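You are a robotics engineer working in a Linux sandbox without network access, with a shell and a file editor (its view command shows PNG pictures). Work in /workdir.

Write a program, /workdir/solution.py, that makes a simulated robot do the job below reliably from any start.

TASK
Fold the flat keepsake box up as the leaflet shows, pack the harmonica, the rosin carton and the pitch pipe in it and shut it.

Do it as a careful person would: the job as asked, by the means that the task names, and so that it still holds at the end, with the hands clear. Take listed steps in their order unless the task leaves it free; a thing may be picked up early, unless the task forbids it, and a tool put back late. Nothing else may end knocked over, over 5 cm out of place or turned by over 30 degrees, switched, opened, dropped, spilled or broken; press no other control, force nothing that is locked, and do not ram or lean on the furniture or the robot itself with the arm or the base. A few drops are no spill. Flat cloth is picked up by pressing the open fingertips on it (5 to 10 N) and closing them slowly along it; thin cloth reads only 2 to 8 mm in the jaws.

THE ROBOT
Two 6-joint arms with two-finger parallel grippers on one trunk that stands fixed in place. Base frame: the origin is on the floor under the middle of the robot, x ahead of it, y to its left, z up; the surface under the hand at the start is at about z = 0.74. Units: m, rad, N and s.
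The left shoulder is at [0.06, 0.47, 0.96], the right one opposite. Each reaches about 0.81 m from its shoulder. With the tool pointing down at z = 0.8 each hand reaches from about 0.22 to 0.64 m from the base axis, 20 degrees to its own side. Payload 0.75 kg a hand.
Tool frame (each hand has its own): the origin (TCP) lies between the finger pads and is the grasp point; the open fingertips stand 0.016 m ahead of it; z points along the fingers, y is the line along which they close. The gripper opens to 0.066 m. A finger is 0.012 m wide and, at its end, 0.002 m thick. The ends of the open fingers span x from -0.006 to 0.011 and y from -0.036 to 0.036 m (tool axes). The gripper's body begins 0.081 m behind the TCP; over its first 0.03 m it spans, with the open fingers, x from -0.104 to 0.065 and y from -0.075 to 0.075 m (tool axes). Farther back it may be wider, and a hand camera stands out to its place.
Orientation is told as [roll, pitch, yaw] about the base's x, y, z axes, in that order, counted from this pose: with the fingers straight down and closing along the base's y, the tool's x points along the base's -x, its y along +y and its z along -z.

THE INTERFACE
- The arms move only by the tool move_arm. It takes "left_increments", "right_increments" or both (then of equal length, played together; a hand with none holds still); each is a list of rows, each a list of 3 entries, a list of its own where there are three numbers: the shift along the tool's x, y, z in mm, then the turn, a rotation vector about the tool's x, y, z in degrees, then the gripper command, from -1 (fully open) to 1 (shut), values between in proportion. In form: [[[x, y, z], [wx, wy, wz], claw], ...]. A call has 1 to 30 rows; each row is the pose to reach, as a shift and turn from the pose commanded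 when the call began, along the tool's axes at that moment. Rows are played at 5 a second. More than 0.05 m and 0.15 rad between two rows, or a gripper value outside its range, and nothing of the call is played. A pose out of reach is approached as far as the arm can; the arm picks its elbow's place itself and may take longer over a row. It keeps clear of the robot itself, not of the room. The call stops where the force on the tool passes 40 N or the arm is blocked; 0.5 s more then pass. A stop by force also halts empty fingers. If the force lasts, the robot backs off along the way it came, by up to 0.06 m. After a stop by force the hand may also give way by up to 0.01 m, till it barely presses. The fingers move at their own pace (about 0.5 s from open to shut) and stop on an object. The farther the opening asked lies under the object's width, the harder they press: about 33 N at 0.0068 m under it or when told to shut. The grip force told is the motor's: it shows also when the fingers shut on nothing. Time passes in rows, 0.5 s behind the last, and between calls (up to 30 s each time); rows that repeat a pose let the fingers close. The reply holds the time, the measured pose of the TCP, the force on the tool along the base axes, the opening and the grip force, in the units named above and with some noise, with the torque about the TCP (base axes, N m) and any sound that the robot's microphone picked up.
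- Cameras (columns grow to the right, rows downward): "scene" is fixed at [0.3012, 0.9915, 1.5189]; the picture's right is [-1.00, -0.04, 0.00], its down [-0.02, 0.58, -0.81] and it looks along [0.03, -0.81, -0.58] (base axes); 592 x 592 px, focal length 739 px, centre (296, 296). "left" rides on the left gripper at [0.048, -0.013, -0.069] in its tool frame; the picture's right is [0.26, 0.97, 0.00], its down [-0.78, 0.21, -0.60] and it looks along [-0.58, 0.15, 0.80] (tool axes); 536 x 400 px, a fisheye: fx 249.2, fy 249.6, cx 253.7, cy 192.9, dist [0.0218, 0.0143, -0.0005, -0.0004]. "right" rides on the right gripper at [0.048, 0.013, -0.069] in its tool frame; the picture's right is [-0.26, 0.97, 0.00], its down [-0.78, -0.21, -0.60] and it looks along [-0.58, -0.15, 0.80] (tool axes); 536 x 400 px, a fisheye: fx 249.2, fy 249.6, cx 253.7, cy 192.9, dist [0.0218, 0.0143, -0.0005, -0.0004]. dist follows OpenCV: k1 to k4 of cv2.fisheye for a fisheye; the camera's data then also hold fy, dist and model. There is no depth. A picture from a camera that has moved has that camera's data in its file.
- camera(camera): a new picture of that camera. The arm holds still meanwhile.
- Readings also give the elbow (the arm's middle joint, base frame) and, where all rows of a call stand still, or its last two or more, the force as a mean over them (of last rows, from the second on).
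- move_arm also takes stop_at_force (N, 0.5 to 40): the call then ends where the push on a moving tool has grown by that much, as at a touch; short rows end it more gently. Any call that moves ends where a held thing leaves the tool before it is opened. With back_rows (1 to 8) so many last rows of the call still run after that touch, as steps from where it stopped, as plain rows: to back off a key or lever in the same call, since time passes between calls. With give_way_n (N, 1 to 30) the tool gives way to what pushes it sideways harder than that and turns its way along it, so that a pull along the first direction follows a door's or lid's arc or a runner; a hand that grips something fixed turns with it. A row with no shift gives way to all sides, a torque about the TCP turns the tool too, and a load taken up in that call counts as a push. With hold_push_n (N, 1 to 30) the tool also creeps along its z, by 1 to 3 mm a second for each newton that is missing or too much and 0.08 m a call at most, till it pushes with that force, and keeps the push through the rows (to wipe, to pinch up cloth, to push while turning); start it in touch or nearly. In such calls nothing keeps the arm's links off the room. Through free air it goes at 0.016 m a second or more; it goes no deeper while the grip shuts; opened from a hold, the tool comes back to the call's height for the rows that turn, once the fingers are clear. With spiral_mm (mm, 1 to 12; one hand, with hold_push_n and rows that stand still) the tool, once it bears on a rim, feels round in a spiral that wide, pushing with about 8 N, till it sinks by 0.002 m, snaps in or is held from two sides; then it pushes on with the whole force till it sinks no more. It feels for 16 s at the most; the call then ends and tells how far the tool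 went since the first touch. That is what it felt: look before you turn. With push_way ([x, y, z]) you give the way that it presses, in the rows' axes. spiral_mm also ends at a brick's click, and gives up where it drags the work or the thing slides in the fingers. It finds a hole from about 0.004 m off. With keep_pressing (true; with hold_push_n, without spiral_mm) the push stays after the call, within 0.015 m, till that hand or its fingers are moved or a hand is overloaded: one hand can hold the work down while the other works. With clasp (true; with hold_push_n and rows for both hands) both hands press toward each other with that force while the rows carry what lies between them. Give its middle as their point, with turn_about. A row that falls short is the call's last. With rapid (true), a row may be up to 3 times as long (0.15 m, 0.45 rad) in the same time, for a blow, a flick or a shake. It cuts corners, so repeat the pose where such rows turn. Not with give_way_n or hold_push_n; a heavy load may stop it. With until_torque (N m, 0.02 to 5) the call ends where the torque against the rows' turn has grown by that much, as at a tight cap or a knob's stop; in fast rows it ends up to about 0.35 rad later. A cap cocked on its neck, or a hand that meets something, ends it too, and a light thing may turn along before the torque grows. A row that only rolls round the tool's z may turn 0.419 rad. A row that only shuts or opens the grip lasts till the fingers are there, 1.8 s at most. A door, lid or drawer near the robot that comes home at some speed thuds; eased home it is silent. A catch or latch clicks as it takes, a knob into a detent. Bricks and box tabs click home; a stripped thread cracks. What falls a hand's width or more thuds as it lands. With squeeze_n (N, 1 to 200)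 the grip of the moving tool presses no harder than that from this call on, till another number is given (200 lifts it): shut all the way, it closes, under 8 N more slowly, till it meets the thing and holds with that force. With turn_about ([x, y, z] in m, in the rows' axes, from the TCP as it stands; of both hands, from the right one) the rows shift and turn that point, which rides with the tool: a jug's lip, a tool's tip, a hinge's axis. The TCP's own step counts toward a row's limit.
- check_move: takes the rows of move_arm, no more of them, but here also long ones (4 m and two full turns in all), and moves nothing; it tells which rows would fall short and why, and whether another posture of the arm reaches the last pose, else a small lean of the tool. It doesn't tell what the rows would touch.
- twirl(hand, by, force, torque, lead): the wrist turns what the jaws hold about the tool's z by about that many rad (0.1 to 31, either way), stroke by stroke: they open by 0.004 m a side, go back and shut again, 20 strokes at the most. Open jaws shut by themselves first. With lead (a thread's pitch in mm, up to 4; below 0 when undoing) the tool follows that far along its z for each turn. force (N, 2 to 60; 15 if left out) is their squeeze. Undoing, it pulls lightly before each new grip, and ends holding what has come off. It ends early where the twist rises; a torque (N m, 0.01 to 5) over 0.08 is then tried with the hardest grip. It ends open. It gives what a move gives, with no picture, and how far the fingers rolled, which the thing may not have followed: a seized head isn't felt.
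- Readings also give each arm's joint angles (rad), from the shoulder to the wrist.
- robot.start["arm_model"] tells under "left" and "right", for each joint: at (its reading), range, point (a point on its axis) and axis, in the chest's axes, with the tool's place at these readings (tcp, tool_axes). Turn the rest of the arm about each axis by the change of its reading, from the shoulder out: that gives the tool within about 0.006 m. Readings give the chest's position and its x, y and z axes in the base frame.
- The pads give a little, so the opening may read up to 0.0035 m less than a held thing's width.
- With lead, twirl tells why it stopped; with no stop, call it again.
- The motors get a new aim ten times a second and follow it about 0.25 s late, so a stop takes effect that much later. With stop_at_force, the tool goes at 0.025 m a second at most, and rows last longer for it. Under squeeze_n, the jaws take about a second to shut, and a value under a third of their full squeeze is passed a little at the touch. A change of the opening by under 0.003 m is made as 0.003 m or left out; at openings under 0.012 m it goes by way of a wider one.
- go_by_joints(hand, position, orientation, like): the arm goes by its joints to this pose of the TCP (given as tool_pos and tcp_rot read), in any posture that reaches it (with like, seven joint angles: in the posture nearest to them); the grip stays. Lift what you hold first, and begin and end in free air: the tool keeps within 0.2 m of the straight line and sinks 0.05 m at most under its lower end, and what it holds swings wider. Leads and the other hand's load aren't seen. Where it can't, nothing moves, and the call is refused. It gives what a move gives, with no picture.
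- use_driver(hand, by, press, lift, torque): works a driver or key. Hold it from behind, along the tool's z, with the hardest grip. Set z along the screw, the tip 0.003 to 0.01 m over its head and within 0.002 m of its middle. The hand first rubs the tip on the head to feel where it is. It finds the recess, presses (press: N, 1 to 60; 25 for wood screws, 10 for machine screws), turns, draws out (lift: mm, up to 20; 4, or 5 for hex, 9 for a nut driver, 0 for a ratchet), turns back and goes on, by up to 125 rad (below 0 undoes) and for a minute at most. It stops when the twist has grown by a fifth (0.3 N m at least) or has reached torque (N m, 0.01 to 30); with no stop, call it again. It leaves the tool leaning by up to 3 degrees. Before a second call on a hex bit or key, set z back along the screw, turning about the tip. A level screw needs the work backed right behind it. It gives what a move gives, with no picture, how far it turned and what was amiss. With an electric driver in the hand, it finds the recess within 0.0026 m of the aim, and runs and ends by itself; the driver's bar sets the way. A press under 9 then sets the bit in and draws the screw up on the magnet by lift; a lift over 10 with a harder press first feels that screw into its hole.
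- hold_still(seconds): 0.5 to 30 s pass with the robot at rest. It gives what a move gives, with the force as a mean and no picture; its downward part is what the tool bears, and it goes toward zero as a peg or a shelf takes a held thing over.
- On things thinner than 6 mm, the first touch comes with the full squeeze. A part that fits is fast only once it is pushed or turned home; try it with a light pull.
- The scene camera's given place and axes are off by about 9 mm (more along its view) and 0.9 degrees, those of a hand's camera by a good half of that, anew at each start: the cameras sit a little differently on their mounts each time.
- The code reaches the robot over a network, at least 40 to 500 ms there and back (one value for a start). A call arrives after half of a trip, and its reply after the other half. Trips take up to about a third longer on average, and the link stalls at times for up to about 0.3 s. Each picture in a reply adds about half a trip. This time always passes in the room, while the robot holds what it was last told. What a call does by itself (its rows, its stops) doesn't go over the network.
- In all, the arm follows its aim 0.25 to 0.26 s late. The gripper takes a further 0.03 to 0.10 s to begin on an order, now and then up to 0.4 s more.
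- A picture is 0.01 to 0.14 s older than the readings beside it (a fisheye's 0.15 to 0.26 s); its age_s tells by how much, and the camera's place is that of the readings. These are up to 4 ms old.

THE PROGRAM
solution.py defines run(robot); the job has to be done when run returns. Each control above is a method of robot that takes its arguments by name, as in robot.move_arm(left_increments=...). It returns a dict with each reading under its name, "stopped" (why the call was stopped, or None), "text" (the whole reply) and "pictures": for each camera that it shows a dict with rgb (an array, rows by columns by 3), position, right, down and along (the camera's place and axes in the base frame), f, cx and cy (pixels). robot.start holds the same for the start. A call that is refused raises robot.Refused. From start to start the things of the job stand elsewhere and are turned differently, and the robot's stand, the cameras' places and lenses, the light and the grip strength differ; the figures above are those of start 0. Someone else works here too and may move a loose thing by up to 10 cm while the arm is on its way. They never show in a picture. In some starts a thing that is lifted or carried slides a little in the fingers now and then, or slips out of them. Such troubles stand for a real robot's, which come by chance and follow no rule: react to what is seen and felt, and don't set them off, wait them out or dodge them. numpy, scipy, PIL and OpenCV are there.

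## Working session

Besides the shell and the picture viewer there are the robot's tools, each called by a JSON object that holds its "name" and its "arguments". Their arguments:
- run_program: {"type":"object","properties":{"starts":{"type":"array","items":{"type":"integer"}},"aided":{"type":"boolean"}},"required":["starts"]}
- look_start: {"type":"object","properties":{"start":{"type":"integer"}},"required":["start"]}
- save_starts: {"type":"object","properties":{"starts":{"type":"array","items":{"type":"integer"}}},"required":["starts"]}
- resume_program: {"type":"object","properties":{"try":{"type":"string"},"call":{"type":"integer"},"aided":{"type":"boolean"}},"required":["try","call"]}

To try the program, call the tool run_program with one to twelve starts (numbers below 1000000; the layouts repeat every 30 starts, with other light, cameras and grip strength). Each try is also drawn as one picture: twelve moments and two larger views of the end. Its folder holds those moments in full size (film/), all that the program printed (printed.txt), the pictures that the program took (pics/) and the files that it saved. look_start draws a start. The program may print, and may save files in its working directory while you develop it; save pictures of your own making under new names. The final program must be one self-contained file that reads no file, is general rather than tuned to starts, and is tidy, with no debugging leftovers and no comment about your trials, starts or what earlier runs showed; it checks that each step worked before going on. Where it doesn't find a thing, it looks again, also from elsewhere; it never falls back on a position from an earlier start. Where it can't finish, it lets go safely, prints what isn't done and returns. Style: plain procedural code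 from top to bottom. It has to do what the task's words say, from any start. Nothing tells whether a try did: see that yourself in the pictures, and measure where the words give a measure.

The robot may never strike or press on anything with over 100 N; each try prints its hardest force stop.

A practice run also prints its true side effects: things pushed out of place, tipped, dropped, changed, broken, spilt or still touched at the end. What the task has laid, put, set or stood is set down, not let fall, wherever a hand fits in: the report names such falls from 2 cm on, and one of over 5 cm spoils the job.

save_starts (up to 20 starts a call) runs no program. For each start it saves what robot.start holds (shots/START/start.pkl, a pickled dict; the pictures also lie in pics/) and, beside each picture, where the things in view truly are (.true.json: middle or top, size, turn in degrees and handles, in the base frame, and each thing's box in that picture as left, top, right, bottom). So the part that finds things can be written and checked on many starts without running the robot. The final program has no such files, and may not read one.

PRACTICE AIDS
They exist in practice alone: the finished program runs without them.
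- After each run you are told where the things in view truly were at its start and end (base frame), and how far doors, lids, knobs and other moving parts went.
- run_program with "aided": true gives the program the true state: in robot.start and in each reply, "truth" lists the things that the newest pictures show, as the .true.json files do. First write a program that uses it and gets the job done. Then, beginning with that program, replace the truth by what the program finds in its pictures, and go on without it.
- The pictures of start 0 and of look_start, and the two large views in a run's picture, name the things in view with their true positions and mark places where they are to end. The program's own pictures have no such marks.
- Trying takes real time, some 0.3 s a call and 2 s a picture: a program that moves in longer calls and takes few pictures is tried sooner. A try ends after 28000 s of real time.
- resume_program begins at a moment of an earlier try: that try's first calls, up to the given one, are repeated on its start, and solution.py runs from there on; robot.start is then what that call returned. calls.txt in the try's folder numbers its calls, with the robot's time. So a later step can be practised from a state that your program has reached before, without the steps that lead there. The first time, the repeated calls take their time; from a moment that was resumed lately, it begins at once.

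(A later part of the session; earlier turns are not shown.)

```bash
cd /workdir; cat src/1core.py src/5move.py
```

```text
"""Fold the keepsake box, pack the harmonica, the rosin carton and the pitch pipe, and shut it.

Box frame: u runs across the box away from the robot, v toward its front wall, z up from the table.
Lengths are in m, forces in N, joint angles in rad and all other angles in degrees.
"""
import re

import cv2
import numpy as np
from scipy.ndimage import map_coordinates
from scipy.spatial.transform import Rotation

TABLE = 0.74
CARD = 0.003
EX, EY, UP = np.eye(3)
ZERO = np.zeros(3)
HANDS = ('left', 'right')
FINGERS_DOWN = np.diag([-1.0, 1.0, -1.0])
OPEN = 0.066
TIP = np.array([0.0037, 0, 0.016])      # between the fingertips, in tool axes
WRIST = 0.2                             # from the wrist to the TCP
REACH = 0.588                           # from the shoulder to the wrist
JOINTS = [0, 1, 3, 4, 5, 6]
FRICTION = np.array([2.0, 12.6, 7.0, 3.0, 3.5, 3.5]) / 1000     # how far a joint trails its aim
SAG = np.array([0, 35, 18, 40, 10, 0]) / 1000                   # per m of lever under gravity
STIFFNESS = np.array([86, 340, 290, 22, 75, 20.0])              # N m / rad

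NOW = {}        # the robot and its newest reply
ARM = {}        # per hand: kinematics, calibration and last command
BOX = {}        # 'pose' (x, y, turn) and 'folds' (angle of each panel)


# ---------------------------------------------------------------- geometry

def sin(degrees):
    return np.sin(np.radians(degrees))


def cos(degrees):
    return np.cos(np.radians(degrees))


def norm(vector):
    return np.linalg.norm(vector)


def unit(vector):
    return vector / np.linalg.norm(vector, axis=-1, keepdims=True)


def matrix(rotvec):
    return cv2.Rodrigues(np.array(rotvec, float))[0]


def rotvec(R):
    return Rotation.from_matrix(R).as_rotvec()


def rot(axis, degrees):
    return matrix(unit(axis) * np.radians(degrees))


def down(closing):
    """The tool pointing straight down, its fingers closing along a level direction."""
    return np.array([np.cross(closing, -UP), closing, -UP]).T


def between(a, b, share):
    return a[0] + (b[0] - a[0]) * share, matrix(rotvec(b[1] @ a[1].T) * share) @ a[1]


def steps(a, b, step, turn):
    """How many rows of at most that step and turn lead from one pose to another."""
    return int(max(norm(b[0] - a[0]) / step, norm(rotvec(b[1] @ a[1].T)) / turn)) + 1


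def adjust(residuals, x, spread, scale, rounds=2):
    """Robust least squares with a prior of that spread round zero; gives x and its uncertainty."""
    for _ in range(rounds):
        r = residuals(x)
        J = np.array([residuals(x + 1e-4 * step) - r for step in np.diag(spread)]).T / 1e-4
        weight = 0.25 / (scale ** 2 + r ** 2)
        covariance = np.linalg.inv(J.T @ (J * weight[:, None]) + np.eye(len(x)))
        x = x - spread * (covariance @ (J.T @ (weight * r) + x / spread))
    return x, spread * np.sqrt(np.diag(covariance))


# ---------------------------------------------------------------- the arms

def forward(hand, q):
    """TCP position, tool axes and Jacobian at these joint angles."""
    arm = ARM[hand]
    R, shift, axes, points = np.eye(3), ZERO, [], []
    for axis, point, angle in zip(arm['axes'], arm['points'], q - arm['at']):
        axes.append(R @ axis)
        points.append(R @ point + shift)
        turn = matrix(axis * angle)
        shift, R = shift + R @ (point - turn @ point), R @ turn
    p = R @ arm['tcp'] + shift
    return p, R @ arm['tool'], np.vstack([np.cross(axes, p - points).T, np.transpose(axes)])


def inverse(hand, p, R, q):
    """Joint angles near q for a pose, and whether the arm can take them."""
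    for _ in range(40):
        here, axes, J = forward(hand, q)
        error = np.r_[p - here, rotvec(R @ axes.T)]
        if abs(error).max() < 1e-5:
            break
        step = np.linalg.solve(J.T @ J + 1e-6 * np.eye(6), J.T @ error)
        q = q + step * min(1, 0.3 / abs(step).max())
    low, high = ARM[hand]['range'].T
    return q, abs(error).max() < 1e-4 and (q > low + 0.03).all() and (q < high - 0.03).all() and q[2] > 0.4


def posture(hand, p, R):
    """Joint angles with the wrist unflipped for a true TCP pose, or None."""
    arm = ARM[hand]
    to_wrist, at_rest = p - WRIST * R[:, 2] - arm['shoulder'], arm['tcp'] - arm['shoulder']
    if norm(to_wrist) > REACH + 0.008:
        return None
    swing = arm['at'][0] + np.arctan2(at_rest[1], at_rest[0]) - np.arctan2(to_wrist[1], to_wrist[0])
    for roll in (0, 2, -2):
        q = inverse(hand, p - arm['base'], R, np.array([swing, 0.5, 1.3, 0, 1.3, roll]))[0]
        q[5] = (q[5] + np.pi) % (2 * np.pi) - np.pi
        q, good = inverse(hand, p - arm['base'], R, q)
        if good and q[4] > 0.1 and abs(q[3]) < 2:
            return q
    return None


def clear_of_trunk(p, R):
    corners = [(x, y, z) for x, side, z in ((0.028, 0.075, -0.1), (-0.028, 0.075, -0.1), (-0.104, 0.024, -0.12),
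                                            (0.065, 0.03, -0.08), (0, 0.03, -0.25)) for y in (side, -side)]
    return (p[0] + corners @ R[0]).min() > 0.18


def reachable(hand, poses):
    """Whether the fingertips can go through these poses one after the other."""
    arm = ARM[hand]
    poses = [(pose[0] - pose[1] @ TIP, pose[1]) for pose in poses]
    q = posture(hand, *poses[0])
    for p, R in poses:
        if q is None or not clear_of_trunk(p, R) or norm(p - WRIST * R[:, 2] - arm['shoulder']) > REACH + 0.008:
            return False
        q, good = inverse(hand, p - arm['base'], R, q)
        if not good or abs(q[5] - arm['offsets'][5]) > 2.95:
            return False
    return True


def read_pose(hand):
    reply = NOW['reply']
    turn = Rotation.from_euler('xyz', reply[hand + '_tcp_rot']).as_matrix()
    return np.array(reply[hand + '_tool_pos'], float), turn @ FINGERS_DOWN


def true_pose(hand):
    arm = ARM[hand]
    p, R, _ = forward(hand, arm['q'] + arm['offsets'])
    return p + arm['base'], R


def finger(side, opening):
    """The tip of one finger, in tool axes."""
    return TIP + EY * side * opening / 2


def where(hand, tip=TIP):
    p, R = true_pose(hand)
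    return p + R @ tip


def width(hand):
    return NOW['reply'][hand + '_grip_width']


def force(hand):
    return np.array(NOW['reply'][hand + '_ft_force'])


def set_up(robot):
    NOW.update(robot=robot, reply=robot.start)
    chest = np.array(robot.start['chest position'])
    for hand in HANDS:
        model = robot.start['arm_model'][hand]
        picture = robot.start['pictures'][hand]
        p, R = read_pose(hand)
        points = np.array(model['point'])[JOINTS] + chest
        arm = ARM[hand] = dict(
            at=np.array(model['at'])[JOINTS], range=np.array(model['range'])[JOINTS], points=points,
            axes=unit(np.array(model['axis'])[JOINTS]), shoulder=points[1], tcp=model['tcp'] + chest,
            tool=Rotation.from_matrix(np.transpose(model['tool_axes'])).as_matrix(),
            offsets=np.zeros(6), base=ZERO, bias=np.zeros(6), lag=np.zeros(6), strain=np.zeros(6),
            command=(p + 0.007 * UP, FINGERS_DOWN), opening=OPEN, carrying=False,
            mount=(R.T @ (picture['position'] - p),
                   R.T @ np.c_[picture['right'], picture['down'], picture['along']]))
        arm['q'] = arm['wanted'] = inverse(hand, p, R, arm['at'])[0]
        arm['aim'] = true_pose(hand)


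# ---------------------------------------------------------------- moving

def row(point, R, opening, push=ZERO, tip=TIP):
    """One step of a move: that tip at that point, pushing with that force."""
    return point - R @ tip, R, opening, push, tip


def commands(hand, rows):
    """The poses to command so that the soft joints bring the tool where the rows want it."""
    arm = ARM[hand]
    q, lag, result = arm['wanted'], arm['lag'], []
    for p, R, opening, push, tip in rows:
        goal, good = inverse(hand, p - arm['base'], R, q + arm['offsets'])
        if not good:
            raise RuntimeError(f'the {hand} hand cannot reach {np.round(p, 3)}')
        goal = goal - arm['offsets']
        lag, q = np.clip(lag + (goal - q) / 0.0007, -1, 1), goal
        J = forward(hand, q)[2]
        strain = (J[:3].T @ push + J[3:].T @ np.cross(R @ tip, push)) / STIFFNESS
        lag, arm['strain'] = np.clip(lag + (strain - arm['strain']) / 0.002, -1, 1), strain
        if push[2] < 0:     # in touch, the lead given against friction would add to the push
            extra = np.linalg.solve(J.T, STIFFNESS * lag * FRICTION)[2] * min(1, -push[2] / 10)
            strain = strain - (J[2] + np.cross(R @ tip, UP) @ J[3:]) * extra / STIFFNESS
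        pose = forward(hand, q + strain + lag * FRICTION + SAG * J[2] + arm['bias'])[:2]
        result.append(pose + (dict(opening=opening, wanted=q, lag=lag, aim=(p, R)),))
    return result


def subdivide(plans):
    """Split the commands of both hands alike where a step is too long for one row."""
    last = {hand: ARM[hand]['command'] for hand in plans}
    result = {hand: [] for hand in plans}
    for i in range(max(map(len, plans.values()))):
        goal = {hand: plan[min(i, len(plan) - 1)] for hand, plan in plans.items()}
        count = max(steps(last[hand], goal[hand], 0.045, 0.14) for hand in plans)
        for hand in plans:
            result[hand] += [between(last[hand], goal[hand], (k + 1) / count) + goal[hand][2:] for k in range(count)]
        last = goal
    return result


def play(moves, free=False, **options):
    """Play the rows of one or both hands; False if a force stopped them.

    After a move through free air, what is left of the error corrects later commands.
    """
    plans = {hand: commands(hand, rows) for hand, rows in moves.items()}
    while all(plans.values()):
        plans = subdivide(plans)
        increments = {}
        for hand, plan in plans.items():
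            p0, R0 = ARM[hand]['command']
            increments[hand + '_increments'] = [
                [(R0.T @ (p - p0) * 1000).tolist(), np.degrees(rotvec(R0.T @ R)).tolist(),
                 float(np.clip(1 - 2 * state['opening'] / OPEN, -1, 1))] for p, R, state in plan[:30]]
        reply = NOW['reply'] = NOW['robot'].move_arm(**increments, **options)
        for hand in HANDS:
            ARM[hand]['q'] = inverse(hand, *read_pose(hand), np.array(reply[hand + '_joint angles'])[JOINTS])[0]
        short = re.search(r'out of reach.*?row (\d+)', reply['text'])
        done = int(short.group(1)) if short else 30
        for hand, plan in plans.items():
            arm = ARM[hand]
            p, R, state = plan[:done][-1]
            arm.update(state, command=(p, R))
            if reply['stopped']:
                arm.update(command=read_pose(hand), wanted=arm['q'], aim=true_pose(hand))
            elif f'{hand} hand out of reach' in reply['text']:
                arm.update(wanted=arm['q'], aim=true_pose(hand))
                arm['command'] = commands(hand, [arm['aim'] + (0, ZERO, TIP)])[0][:2]
        if reply['stopped']:
            if 'held thing' not in reply['stopped'] or any(ARM[hand]['carrying'] for hand in plans):
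                return False
            done = max(1, int(re.search(r'row (\d+)', reply['stopped']).group(1)) - 1)
        plans = {hand: plan[done:] for hand, plan in plans.items()}
    if free:
        for hand in moves:
            arm = ARM[hand]
            arm['bias'] = arm['bias'] + 0.8 * np.where(abs(arm['lag']) > 0.99, arm['wanted'] - arm['q'], 0)
            arm['wanted'] = arm['q']
    return True


def path(hand, poses, step=0.025, tip=TIP, push=ZERO):
    """Rows along straight lines through poses (point, axes, opening); None keeps what was."""
    arm = ARM[hand]
    here, opening, rows = (arm['aim'][0] + arm['aim'][1] @ tip, arm['aim'][1]), arm['opening'], []
    for point, R, asked in poses:
        goal = np.array(point, float), here[1] if R is None else R
        opening = opening if asked is None else asked
        count = steps(here, goal, step, 0.1)
        rows += [row(*between(here, goal, (k + 1) / count), opening, push, tip) for k in range(count)]
        here = goal
    return rows


def go(hand, point, R=None, opening=None, step=0.025, tip=TIP, free=False):
    return play({hand: path(hand, [(point, R, opening)], step, tip)}, free)


def stay(hand, opening=None, count=2, push=ZERO, free=False, **options):
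    arm = ARM[hand]
    opening = arm['opening'] if opening is None else opening
    return play({hand: [arm['aim'] + (opening, push, TIP)] * count}, free, **options)


def arrive(hand, point, R=None, opening=None, step=0.025, tip=TIP):
    """Go to a pose in free air and take out what is left of the error."""
    return go(hand, point, R, opening, step, tip, True) and stay(hand, free=True)


def relax(hand):
    """Stop pushing: aim where the hand is."""
    ARM[hand].update(aim=true_pose(hand), wanted=ARM[hand]['q'], lag=np.zeros(6), strain=np.zeros(6))
    return stay(hand, count=3)


def press(hand, newtons):
    arm = ARM[hand]
    return play({hand: [arm['aim'] + (arm['opening'], -UP * newtons * k / 4, TIP) for k in (1, 2, 3, 4)]})


def bear(hand, rows, target=27, **options):
    """Play rows while pressing down, and steer that press toward the target; True once it is near."""
    arm = ARM[hand]
    rows = [(p, R, opening, push - UP * arm['press'], tip) for p, R, opening, push, tip in rows]
    if play({hand: rows}, **options):
        change = np.clip(0.7 * min(target - force(hand)[2], 34 - norm(force(hand))), -7, 7)
    else:
        change, arm['overloaded'] = -5, True
    arm['press'] = np.clip(arm['press'] + change, 5, 50)
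    return abs(target - force(hand)[2]) < 4


def within_reach(hand, step):
    """The same row, drawn level toward the shoulder as far as the arm's length asks."""
    p, R = step[:2]
    to_wrist = p - WRIST * R[:, 2] - ARM[hand]['shoulder']
    level = to_wrist * [1, 1, 0]
    excess = norm(level) - np.sqrt(max(REACH ** 2 - to_wrist[2] ** 2, 0.01))
    return (p - unit(level) * max(excess, 0),) + step[1:]


def lift(hand, height, opening=None):
    """Leave a touch gently and rise by that much."""
    start = where(hand)
    rows = path(hand, [(start + 0.008 * UP, None, opening)], 0.003)
    rows += [within_reach(hand, row(start + z * UP, *rows[-1][1:3]))
             for z in np.linspace(0.008, height, int(height / 0.025) + 2)[1:]]
    return play({hand: rows})


def travel(hand, point, R, opening=None, tip=TIP, clear=0.09):
    """Rise to a clear height over the table, swing over by the joints and come down to a pose."""
    arm = ARM[hand]
    opening = arm['opening'] if opening is None else opening
    here, point = where(hand, tip), np.array(point, float)
    floor = TABLE + clear
    rows = path(hand, [(np.r_[here[:2], max(here[2], floor)], None, None)], tip=tip)
    rows = [within_reach(hand, step) for step in rows]
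    top = np.r_[point[:2], max(point[2], floor)]
    first = inverse(hand, rows[-1][0] - arm['base'], rows[-1][1], arm['wanted'] + arm['offsets'])[0]
    last = posture(hand, *within_reach(hand, row(top, R, opening, tip=tip))[:2])
    if last is None:
        raise RuntimeError(f'the {hand} hand cannot get over {np.round(point, 3)}')
    count = int(abs((last - first) * [1.5, 1.5, 1.5, 1, 1, 1]).max() / 0.12) + 1
    for k in range(count):
        p, axes, _ = forward(hand, first + (last - first) * (k + 1) / count)
        p = p + arm['base']
        p[2] = max(p[2], floor - (axes @ tip)[2])
        while k < count - 1 and not clear_of_trunk(p, axes):
            p[0] += 0.004
        rows.append(within_reach(hand, (p, axes, opening, ZERO, tip)))
    count = int((top[2] - point[2]) / 0.025) + 1
    rows += [within_reach(hand, row(top + (point - top) * (k + 1) / count, R, opening, tip=tip)) for k in range(count)]
    if not play({hand: rows}, True) and not arm['carrying']:
        raise RuntimeError(f'the {hand} hand met something on its way')


def park(hand, clear=0.2):
    side = 1 if hand == 'left' else -1
    travel(hand, [0.3, 0.3 * side if side > 0 else -0.42, TABLE + max(clear, 0.24)], FINGERS_DOWN, OPEN, clear=clear)


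# ---------------------------------------------------------------- moving and holding the box

SPOTS = {       # where the box has to lie for the arms to reach what a step needs
    'far side': (0.35, -0.17, 0), 'near side': (0.405, -0.24, 0), 'ears': (0.375, -0.26, 0),
    'wall top': (0.375, -0.26, 0), 'front wall': (0.312, -0.155, 0), 'flap': (0.385, -0.1, 0),
    'near wing': (0.385, -0.1, 0), 'far wing': (0.385, -0.1, -20), 'lid': (0.31, -0.08, 0), 'shut': (0.363, -0.037, 17)}


def first_reachable(hand, ways, what):
    """The first of several ways, each a list of poses, that the hand can follow."""
    for way in ways:
        if reachable(hand, [pose[:2] for pose in way]):
            return way
    raise RuntimeError(f'the {hand} hand cannot reach {what}')


def carried_along(spot, place, closing):
    """Poses of a hand that stays at one place on the box while the box goes to a spot."""
    change = spot - BOX['pose']
    count = int(max(norm(change[:2]) / 0.012, abs(change[2]) / 3, 2)) + 1
    poses = [BOX['pose'] + change * share for share in np.linspace(0, 1, count + 1)]
    return [(np.r_[pose[:2], TABLE] + rot(UP, pose[2]) @ place, down(rot(UP, pose[2]) @ closing)) for pose in poses]


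def pin(hand, point, R, newtons):
    """Hold the box down with the shut fingertips."""
    arm = ARM[hand]
    over(hand, point + 0.04 * UP, R, 0)
    arrive(hand, point + 0.012 * UP)
    go(hand, point + 0.001 * UP, step=0.004)
    press(hand, 12)
    arm['press'], rows = 16, [arm['aim'] + (0, ZERO, TIP)] * 2
    for _ in range(5):
        if bear(hand, rows, newtons):
            break


def withdraw(*hands):
    for hand in hands:
        lift(hand, 0.02)
        park(hand, box_top() + 0.035)


def drag_ways(hand, spot, rows):
    """Ways for one hand's fingertips to stay on the flat box while it goes to a spot, the most upright first."""
    across = unit(np.cross(UP, ARM[hand]['shoulder'] - at(0, rows[0], 0)))
    return [[(point, rot(across, lean) @ down(sign * across)) for point, _ in carried_along(spot, [u, v, CARD], EY)]
            for lean in (0, 20, 35) for v in rows for u in (0, 0.06, -0.06) for sign in (-1, 1)]


def drag(spot):
    """Slide the flat box under the fingertips; it takes both hands to turn it."""
    ways = {}
    if abs(spot[2] - BOX['pose'][2]) > 2:
        ways = {'left': way for way in drag_ways('left', spot, (0.18,))[::-1] if reachable('left', way)}
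    if not ways:
        spot = np.r_[spot[:2], BOX['pose'][2]]
    rows = (-0.2, -0.12) if ways else (-0.06, -0.12, -0.2)
    ways['right'] = first_reachable('right', drag_ways('right', spot, rows), 'the flat box')
    withdraw('right')
    for hand, way in ways.items():
        pin(hand, *way[0], 16)
    note('drag', list(ways), [(force(h), ARM[h]['press']) for h in ways])
    play({hand: [row(point, R, 0, 5.5 * unit(way[-1][0] - way[0][0] + 1e-6) - ARM[hand]['press'] * UP) for point, R in way]
          for hand, way in ways.items()})
    note('   dragged', [(force(h), (where(h) - ways[h][-1][0]) * 1000) for h in ways])
    withdraw(*ways)
    BOX['pose'] = spot


def shift(spot):
    """Slide the box by its raised far side."""
    hand = 'right'
    u = 0.093 + 0.03 * cos(BOX['folds']['far side'])
    way = first_reachable(hand, [carried_along(spot, [side * u, v, 0.032], -EX) for side in SIDES
                                 for v in (-0.01, -0.03, -0.05) if BOX['folds'][SIDES[side] + ' side'] > 70], 'the box')
    point, R = way[0]
    over(hand, point + 0.045 * UP, R, 0.045)
    arrive(hand, point, step=0.012)
    stay(hand, 0, 5, squeeze_n=12)
    arrive(hand, *way[-1], step=0.012)
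    stay(hand, 0.03, 3)
    lift(hand, 0.05)
    BOX['pose'] = spot


def bring_box(step, slack=0.012):
    """Move the box to the spot for a step, unless it lies within that slack of it."""
    spot = np.array(SPOTS[step])
    for _ in range(6):
        off = BOX['pose'] - spot
        if norm(off[:2]) < slack and abs(off[2]) < slack * 300:
            return
        if BOX['folds']['far side'] > 70:
            shift(spot)
        else:
            drag(spot)
        look_over('right')
        slack += 0.001
    raise RuntimeError('the box could not be moved into place')
```

{"name": "resume_program", "arguments": {"try": "066_start29", "call": 807, "aided": true}}

```text
start 29: the program ran to its end; ended at 1627 s after 98 calls; force stops 4, the hardest at 40 N; side effects: flat box front is still touched; flat box inner is still touched; picture: runs/067_start29/film.png
truly, at the start (base frame, m): flat keepsake box middle [0.396, -0.224, 0.741], turned 149.0 degrees; harmonica middle [0.529, 0.191, 0.749], turned -8.0 degrees; flat keepsake box inside top [0.395, -0.226, 0.743], turned 149.0 degrees; rosin carton middle [0.288, 0.107, 0.749], turned 131.0 degrees; pitch pipe middle [0.398, 0.121, 0.748], turned -25.0 degrees; flat keepsake box left side middle [0.496, -0.284, 0.741], turned to 0.0 degrees (shut 90.0, open 0.0); flat keepsake box back wall middle [0.333, -0.33, 0.741], turned to -0.0 degrees (shut 90.0, open 0.0); flat keepsake box left back ear middle [0.434, -0.389, 0.741], turned to 0.0 degrees (shut 90.0, open 0.0); flat keepsake box front wall middle [0.458, -0.119, 0.741], turned to -0.0 degrees (shut 90.0, open 0.0); flat keepsake box right side middle [0.295, -0.165, 0.741], turned to 0.0 degrees (shut 90.0, open 0.0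); flat keepsake box left front ear middle [0.559, -0.179, 0.741], turned to -0.0 degrees (shut 90.0, open 0.0); flat keepsake box wall top middle [0.473, -0.094, 0.741], turned to -0.0 degrees (shut 90.0, open 0.0); flat keepsake box right back ear middle [0.233, -0.269, 0.741], turned to 0.0 degrees (shut 90.0, open 0.0); flat keepsake box inner wall middle [0.487, -0.07, 0.741], turned to 0.0 degrees (shut 90.0, open 0.0); flat keepsake box right front ear middle [0.357, -0.059, 0.741], turned to -0.0 degrees (shut 90.0, open 0.0); flat keepsake box lid middle [0.273, -0.43, 0.741], turned to 0.0 degrees (shut 90.0, open 0.0)
truly, at the end (base frame, m): flat keepsake box middle [0.318, -0.157, 0.742], turned -180.0 degrees; harmonica middle [0.529, 0.191, 0.749], turned -8.0 degrees; flat keepsake box inside top [0.318, -0.159, 0.743], turned -180.0 degrees; rosin carton middle [0.299, 0.212, 0.749], turned 90.0 degrees; pitch pipe middle [0.398, 0.121, 0.748], turned -25.0 degrees; flat keepsake box wall top middle [0.317, -0.06, 0.795], turned to 37.1 degrees (shut 90.0, open 0.0); flat keepsake box inner wall middle [0.317, -0.078, 0.779], turned to 104.6 degrees (shut 90.0, open 0.0); flat keepsake box front wall middle [0.317, -0.059, 0.767], turned to 87.2 degrees (shut 90.0, open 0.0); flat keepsake box right front ear middle [0.254, -0.064, 0.768], turned to 89.3 degrees (shut 90.0, open 0.0); flat keepsake box left back ear middle [0.382, -0.248, 0.768], turned to 94.8 degrees (shut 90.0, open 0.0); flat keepsake box right back ear middle [0.253, -0.245, 0.768], turned to 102.2 degrees (shut 90.0, open 0.0); flat keepsake box back wall middle [0.318, -0.279, 0.742], turned to -0.0 degrees (shut 90.0, open 0.0); flat keepsake box left side middle [0.41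, -0.157, 0.767], turned to 87.4 degrees (shut 90.0, open 0.0); flat keepsake box right side middle [0.225, -0.157, 0.767], turned to 87.5 degrees (shut 90.0, open 0.0); flat keepsake box lid middle [0.318, -0.396, 0.741], turned to 0.0 degrees (shut 90.0, open 0.0); flat keepsake box left lid wing middle [0.425, -0.4, 0.742], turned to 0.2 degrees (shut 90.0, open 0.0)
truly, parts that move: flat keepsake box left side turns from 90 (shut) to 0 (open) degrees: 0 at the start, 0 to 148.9 on the way, 87.4 at the end; flat keepsake box back wall turns from 90 (shut) to 0 (open) degrees: -0 at the start, -1.7 to 0.5 on the way, -0 at the end; flat keepsake box left back ear turns from 90 (shut) to 0 (open) degrees: 0 at the start, -35.3 to 172 on the way, 94.8 at the end; flat keepsake box front wall turns from 90 (shut) to 0 (open) degrees: -0 at the start, -1.7 to 91.8 on the way, 87.2 at the end; flat keepsake box right side turns from 90 (shut) to 0 (open) degrees: 0 at the start, 0 to 151.3 on the way, 87.5 at the end; flat keepsake box left front ear turns from 90 (shut) to 0 (open) degrees: -0 at the start, -35.4 to 150.6 on the way, 89.3 at the end; flat keepsake box wall top turns from 90 (shut) to 0 (open) degrees: -0 at the start, -0.3 to 55.4 on the way, 37.1 at the end; flat keepsake box right back ear turns from 90 (shut) to 0 (open) degrees: 0 at the start, -47.1 to 172 on the way, 102.2 at the end
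```

```bash
cd /workdir; cat src/6fold.py
```

```text
# ---------------------------------------------------------------- raising a panel that lies on the table

CREASES = {     # point on the hinge, outer finger, length, steepest lean, resting angle wanted, first bend
    'far side': ((0.0915, -0.02), -1, 0.0515, 50, 84, 160),
    'near side': ((-0.0915, -0.02), 1, 0.0515, 50, 84, 160),
    'wall top': ((0, 0.1477), 1, 0.0559, 47, 14, 150),
    'flap': ((0, -0.33), -1, 0.042, 50, 80, 160),
    'near wing': ((-0.087, -0.235), 1, 0.0425, 50, 54, 110),
    'far wing': ((0.087, -0.235), -1, 0.0425, 44, 54, 110)}


def stroke(name, bend):
    """Press one fingertip down behind a hinge and fold the panel up to that angle with the other."""
    hand, arm, rest = 'right', ARM['right'], max(BOX['folds'][name], 0)
    place, side, length, steepest = CREASES[name][:4]
    hinge, out = at(*place, CARD), np.array(PANELS[name][2]) @ box_axes()
    spare = OPEN - length * cos(rest) - CARD * sin(rest)
    behind = min(0.046, length - 0.003, max(spare - 0.006, 0.63 * spare))
    inner, outer, foot = finger(-side, OPEN), finger(side, OPEN), hinge - out * behind

    def leaning(lean):
        return rot(np.cross(out, UP), lean) @ down(side * out)

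    def pivot(lean, opening, asked=None, push=ZERO, back=0):
        point = foot - out * back + UP * 0.002 * sin(max(lean, 0))
        return row(point, leaning(lean), opening if asked is None else asked, push, finger(-side, opening))

    def narrowest(lean):
        return behind * cos(lean) + CARD + length * cos(min(92 if lean >= steepest else 86, bend - lean))

    arm.update(press=22, overloaded=False)
    over(hand, foot + 0.06 * UP, leaning(0), OPEN, inner)
    if rest < 14:       # feel for the table, then keep the outer fingertip just over it
        beside = foot + out * OPEN - CARD * UP
        arrive(hand, beside + 0.012 * UP, leaning(-6), tip=outer)
        go(hand, beside, step=0.004, tip=outer)
        play({hand: [row(beside, leaning(-6), OPEN, -UP * newtons, outer) for newtons in (6, 12, 18, 24)]})
        table, lean = where(hand, outer)[2], -2.8
        foot[2] = table + CARD
        for _ in range(12):
            firm = bear(hand, [pivot(lean, OPEN)] * 2)
            gap = (where(hand, outer)[2] - table) * 1000
            if firm and abs(gap - 0.05) < 0.25:
                break
            lean += np.clip((0.05 - gap) / 1.15, -1, 1)
    else:
        lean = 0
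        go(hand, foot + 0.008 * UP, step=0.008, tip=inner, free=True)
        go(hand, foot, step=0.004, tip=inner)
        press(hand, 16)
        for _ in range(5):
            if bear(hand, [pivot(lean, OPEN)] * 2):
                break
    foot[2] = where(hand, inner)[2]
    upright, closed, slipped = lean, 0.006, False
    for _ in range(40):     # close on the panel's edge, then lean over with it
        opening = width(hand)
        tight = opening < narrowest(lean) + 0.002 or (closed < 0.0007 and opening < 0.0655)
        slipped = rest < 20 and lean > upright and closed > 0.005
        if slipped or arm['overloaded'] or (tight and lean >= steepest):
            break
        leans = np.linspace(lean, min(steepest, lean + 6), 4)[1:] if tight or lean > upright else [lean] * 2
        lean = leans[-1]
        asked = max(opening - 0.008, narrowest(lean))
        bear(hand, [pivot(each, max(asked, opening - closed), asked) for each in leans], squeeze_n=15)
        closed = max(opening - width(hand), 0)
    opening, back, reached = width(hand), 0, 0
    last = (behind * sin(180 - bend) + CARD) / sin(180 - bend + lean)
    for _ in range(8 if behind > 0.03 else 0):      # draw the panel over, since it springs back
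        if arm['overloaded'] or reached > bend - 1:
            break
        openings = np.linspace(opening, max(last, opening - 0.005), 3)
        bear(hand, [pivot(lean, each, push=-5 * out, back=back) for each in openings], squeeze_n=30)
        opening, tip = openings[-1], where(hand, finger(side, width(hand)))
        across, up = (tip - hinge) @ out, tip[2] - foot[2]
        reached = np.degrees(np.arctan2(up, across) + np.arcsin(min(CARD / np.hypot(across, up), 1)))
        if opening <= last:
            back, last = back + 0.001, last - 0.003
    opening = width(hand)
    note('stroke', name, 'rest %.0f behind %.0f lean %.0f w %.0f reached %.0f/%.0f' % (rest, behind * 1000, lean, opening * 1000, reached, bend), 'SLIP' * bool(slipped), 'OVER' * arm['overloaded'], 'true', TR.get(name, {}).get('now'), 'foot %.1f' % ((where(hand, finger(-side, opening)) - hinge) @ out * 1000), frontst() if name == 'wall top' else '')
    foot, arm['press'] = where(hand, finger(-side, opening)) - UP * 0.002 * sin(lean), 20
    bear(hand, [pivot(lean + (min(lean, 12) - lean) * share, min(OPEN, opening + 0.004 + (OPEN - opening) * share))
                for share in np.linspace(0, 1, 12)[1:]])
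    lift(hand, 0.06)
    return reached


def crease(name):
    """Stroke a panel until it rests at the angle wanted."""
    wanted, bend = CREASES[name][4:]
    ears = {ear: 6 for ear in PANELS if PANELS[ear][0] == name and ear.endswith('ear')}
    slack = 0.012
    for _ in range(16):
        if BOX['folds'][name] >= wanted:
            return
        bring_box(name, slack)
        reached = stroke(name, bend)
        BOX['folds'][name] = max(min(BOX['folds'][name] + 15, wanted), 0.54 * reached)
        for ear in ears:        # bent this far, a side presses its ears outward on the floor
            BOX['folds'][ear] = min(BOX['folds'][ear], 2 * (146 - reached))
        rest = look_at_fold('right', name, 25, ears)
        if reached > bend - 8:
            bend = min(bend + max(wanted + 3 - rest, 0) / 0.7, 172)
        slack = 0.02
    raise RuntimeError(f'the {name} does not stay folded')


# ---------------------------------------------------------------- the ears

def ear_frame(su, sv, height):
    """An ear's hinge at that height, the way out of the box across it and the way out along it."""
    U, V = box_axes()
    tilt = 0.04 * cos(BOX['folds'][SIDES[su] + ' side'])
    return at(su * (0.0915 + tilt), sv * 0.0932, height), su * U, sv * V, tilt


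def dip(hand, point, R, opening, height):
    """Come down from that height over a point, the fingers round a panel; False if they landed on it."""
    over(hand, point + (height + 0.012) * UP, R, opening)
    arrive(hand, point + height * UP)
    return go(hand, point, step=0.008) and where(hand)[2] < point[2] + 0.006


def holds_card(hand, layers=1):
    """Whether the fingers are where they should be, with that much card between them."""
    return abs(width(hand) - 0.0052 * layers + 0.0028) < 0.0013 * layers and norm(true_pose(hand)[0] - ARM[hand]['aim'][0]) < 0.014


def fold_ear(su, sv, bend):
    """Take an ear from above and turn it in about its upright hinge, farther than it has to stay."""
    hand, name = 'right', f'{SIDES[su]} {ENDS[sv]} ear'
    hinge, U, V, tilt = ear_frame(su, sv, 0.031)

    def pose(angle, sign):
        along = V * cos(angle) - U * sin(angle)
        return hinge + 0.038 * along - U * tilt * min(1, angle / 60), down(sign * np.cross(UP, along)), None

    sweeps = [np.r_[np.linspace(max(BOX['folds'][name], first), bend, 24), np.linspace(bend, 88, 9)] for first in (-12, -5, 3)]
    way = first_reachable(hand, [[pose(angle, sign) for angle in sweep] for sweep in sweeps for sign in (1, -1)], f'the {name}')
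    if dip(hand, *way[0][:2], 0.06, 0.028) and stay(hand, 0, 5, squeeze_n=30) and holds_card(hand):
        play({hand: path(hand, way[:24])})
        note('   bent', TR.get(name, {}).get('now'), (where(hand) - way[23][0]) * 1000)
        if play({hand: path(hand, way[24:])}) and holds_card(hand):
            BOX['folds'][name] = 0.52 * bend
    note('ear', name, 'w %.1f' % (width(hand) * 1000), BOX['folds'][name], (true_pose(hand)[0] - ARM[hand]['aim'][0]) * 1000)
    lift(hand, 0.045, 0.02)


def crimp_ear(su):
    """Pinch a back ear flat against its side, so that it rests square."""
    hand, name = 'right', f'{SIDES[su]} back ear'
    hinge, U, V, _ = ear_frame(su, -1, 0.028)

    def pose(angle, sign):
        slant = min(42, (180 - angle) / 2)
        closing = U * cos(slant) - V * sin(slant)
        tip = hinge + 0.036 * (V * cos(angle) - U * sin(angle)) + 0.002 * (V * sin(angle) + U * cos(angle))
        opening = np.clip(((hinge - tip) @ U + 0.002 + 0.016 * sin(slant)) / cos(slant), 0.003, OPEN)
        return tip + closing * opening / 2, down(sign * closing), opening

    angles = np.linspace(BOX['folds'][name] - 18, 180, 18)
    way = first_reachable(hand, [[pose(angle, sign) for angle in angles] for sign in (1, -1)], f'the {name}')
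    if dip(hand, *way[0], 0.031):
        play({hand: path(hand, way)}, squeeze_n=30)
        if stay(hand, 0, 3) and holds_card(hand, 2):
            BOX['folds'][name] = 96
        note('crimp', name, 'w %.1f' % (width(hand) * 1000), TR.get(name, {}).get('now'), (true_pose(hand)[0] - ARM[hand]['aim'][0]) * 1000)
        play({hand: path(hand, way[::-2])})
    lift(hand, 0.045)


def fold_ears():
    ears = {f'{SIDES[su]} {ENDS[sv]} ear': (su, sv) for su, sv in ((1, -1), (-1, -1), (-1, 1), (1, 1))}
    for _ in range(5):
        loose = [name for name in ears if BOX['folds'][name] < (66 if 'front' in name else 87)]
        if not loose:
            return
        bring_box('ears')
        withdraw('right')
        pin('left', at(0, 0.19, CARD), rot(-EX - 0.176 * EY, 40) @ FINGERS_DOWN, 16)
        for name in loose:
            if BOX['folds'][name] < 66:
                fold_ear(*ears[name], 152)
            if 'back' in name and BOX['folds'][name] >= 66:
                crimp_ear(ears[name][0])
        withdraw('right', 'left')
        for su in SIDES:
            look('right', [(-0.08 * su, 0)], (0.11 * su, 0),
                 {name: 30 for name in ears if ears[name][0] == su and BOX['folds'][name] < 66})
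    raise RuntimeError('the ears do not stay folded in')


# ---------------------------------------------------------------- the double front wall

def heading(angle):
    return np.array([cos(angle), sin(angle)])


def roll_wall():
    """Raise the front wall by its inner wall, roll that down inside, and end gripping both."""
    hand, V = 'left', box_axes()[1]
    hinge, folds = at(-0.01, 0.0967, CARD / 2), BOX['folds']

    def rolled(wall, fold, aside=0):
        slope = wall + fold
        edge = 0.051 * heading(wall) + 0.0067 * heading(wall + 0.3 * fold) + 0.0492 * heading(slope)
        v, z = edge - 0.012 * heading(max(slope, 75)) + CARD * heading(max(slope, 75) - 90)
        lean = np.clip((262 - slope) * 0.55, -3, 40)
        R = rot(np.cross(UP, V), lean) @ rot(V, -min(22, (40 - lean) * 0.7)) @ down(V)
        to_wall = np.clip((CARD - v * sin(wall) + z * cos(wall)) / sin(wall + lean), 0.008, OPEN)
        opening = to_wall if wall >= 88 else np.clip((slope - 70) * 0.0007, 0, to_wall)
        push = 3 * (UP * cos(slope) - V * sin(slope)) - UP * np.clip((fold - 110) * 0.4, 0, 9)
        return row(hinge + V * (v + aside) + UP * max(z, 0.002), R, opening, push, finger(-1, opening))

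    wall, fold = max(folds['front wall'], 0), folds['wall top'] + folds['inner wall']
    p, R, opening = rolled(wall, fold, 0.015)[:3]
    over(hand, p + R @ TIP + 0.04 * UP + 0.01 * V, R, opening)
    arrive(hand, p + R @ TIP, step=0.01)
    bias = ARM[hand]['bias']
    way = [(wall + 14 * share, fold + 27 * share) for share in np.linspace(0, 1, 5)]
    way += [(angle, fold + 27) for angle in np.linspace(min(wall + 20, 90), 90, 14)]
    way += [(90, angle) for angle in np.arange(fold + 33, 180, 6)] + [(90, 180)]
    for first in range(0, len(way), 3):
        rows = [rolled(*angles) for angles in way[first:first + 3]]
        play({hand: rows}, way[first][1] < 100, squeeze_n=200)
        note('   roll', np.round(way[first:first + 3][-1]), frontst(), (true_pose(hand)[0] - ARM[hand]['aim'][0]) * 1000, 'w %.1f' % (width(hand) * 1000))
    play({hand: [rows[-1][:2] + (0,) + rows[-1][3:]] * 4})
    ARM[hand]['bias'] = bias
    note('rolled w %.1f' % (width(hand) * 1000), frontst(), rot(UP, -BOX['pose'][2]) @ (where(hand) - at(0, 0, 0)) * 1000)
    return 0.005 < width(hand) < 0.013


def seat_tabs():
    """Press on the top of the double wall, which the left hand holds shut, till the tabs are in their slots."""
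    stay('left', 0.014, 2, -9 * UP)
    stay('left', 0, 4, -9 * UP, squeeze_n=7)
    U, V = box_axes()
    BOX['pose'][:2] += V[:2] * ((where('left') - at(0, 0.0933, 0)) @ V)
    R = rot(U, 12) @ rot(V, 22) @ down(U)
    travel('right', at(0.09, 0, 0.096), R, 0)
    for aside in (0, 0.005, -0.005, 0.01, -0.01):
        point = at(0.06, 0.0925 + aside, 0.052)
        arrive('right', point + 0.014 * UP)
        go('right', point, step=0.003)
        for newtons in range(5, 48, 6):
            note('   seat', newtons, force('right'), rot(UP, -BOX['pose'][2]) @ (where('right') - at(0, 0, 0)) * 1000, rot(UP, -BOX['pose'][2]) @ (where('left') - at(0, 0, 0)) * 1000, frontst())
            if not stay('right', 0, 3, -newtons * UP) or where('right')[2] < point[2] - 0.005:
                break
            if force('right')[2] > 29 or norm(force('right')) > 33:
                break
        note('   seat', newtons, force('right'), rot(UP, -BOX['pose'][2]) @ (where('right') - at(0, 0, 0)) * 1000, frontst())
        if where('right')[2] >= point[2] - 0.005:
            break
        lift('right', 0.02)
    stay('left', 0.05, 3)
    note('   open', force('right'), rot(UP, -BOX['pose'][2]) @ (where('right') - at(0, 0, 0)) * 1000, frontst())
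    lift('right', 0.008)
    go('right', where('right') + 0.02 * U - 0.06 * V + 0.02 * UP)


def close_front():
    folds = BOX['folds']
    if folds['front wall'] < 25:
        crease('wall top')
    for _ in range(5):
        if BOX['folds']['front wall'] > 83:
            return
        bring_box('front wall')
        U, V = box_axes()
        pin('right', at(0, -0.03, CARD), rot(U, 30) @ down(-U), 22)
        held = roll_wall()
        lift('right', 0.008)
        go('right', at(0, -0.08, 0.12))
        if held:
            seat_tabs()
        lift('left', 0.045, 0.05)
        go('left', at(0, 0.2, 0.13))
        withdraw('left')
        BOX['folds'].update({'front wall': 75, 'wall top': 90, 'inner wall': 90, 'far front ear': 90, 'near front ear': 90})
        if look_at_fold('right', 'front wall', 30) <= 83:
            BOX['folds'].update({'wall top': 38, 'inner wall': 70})
            look('right', [(0.18, 0.08), (-0.12, 0.08)], (0, 0.06), {'front wall': 8, 'inner wall': 35}, 0.24)
    raise RuntimeError('the tabs of the inner wall do not stay in their slots')
```

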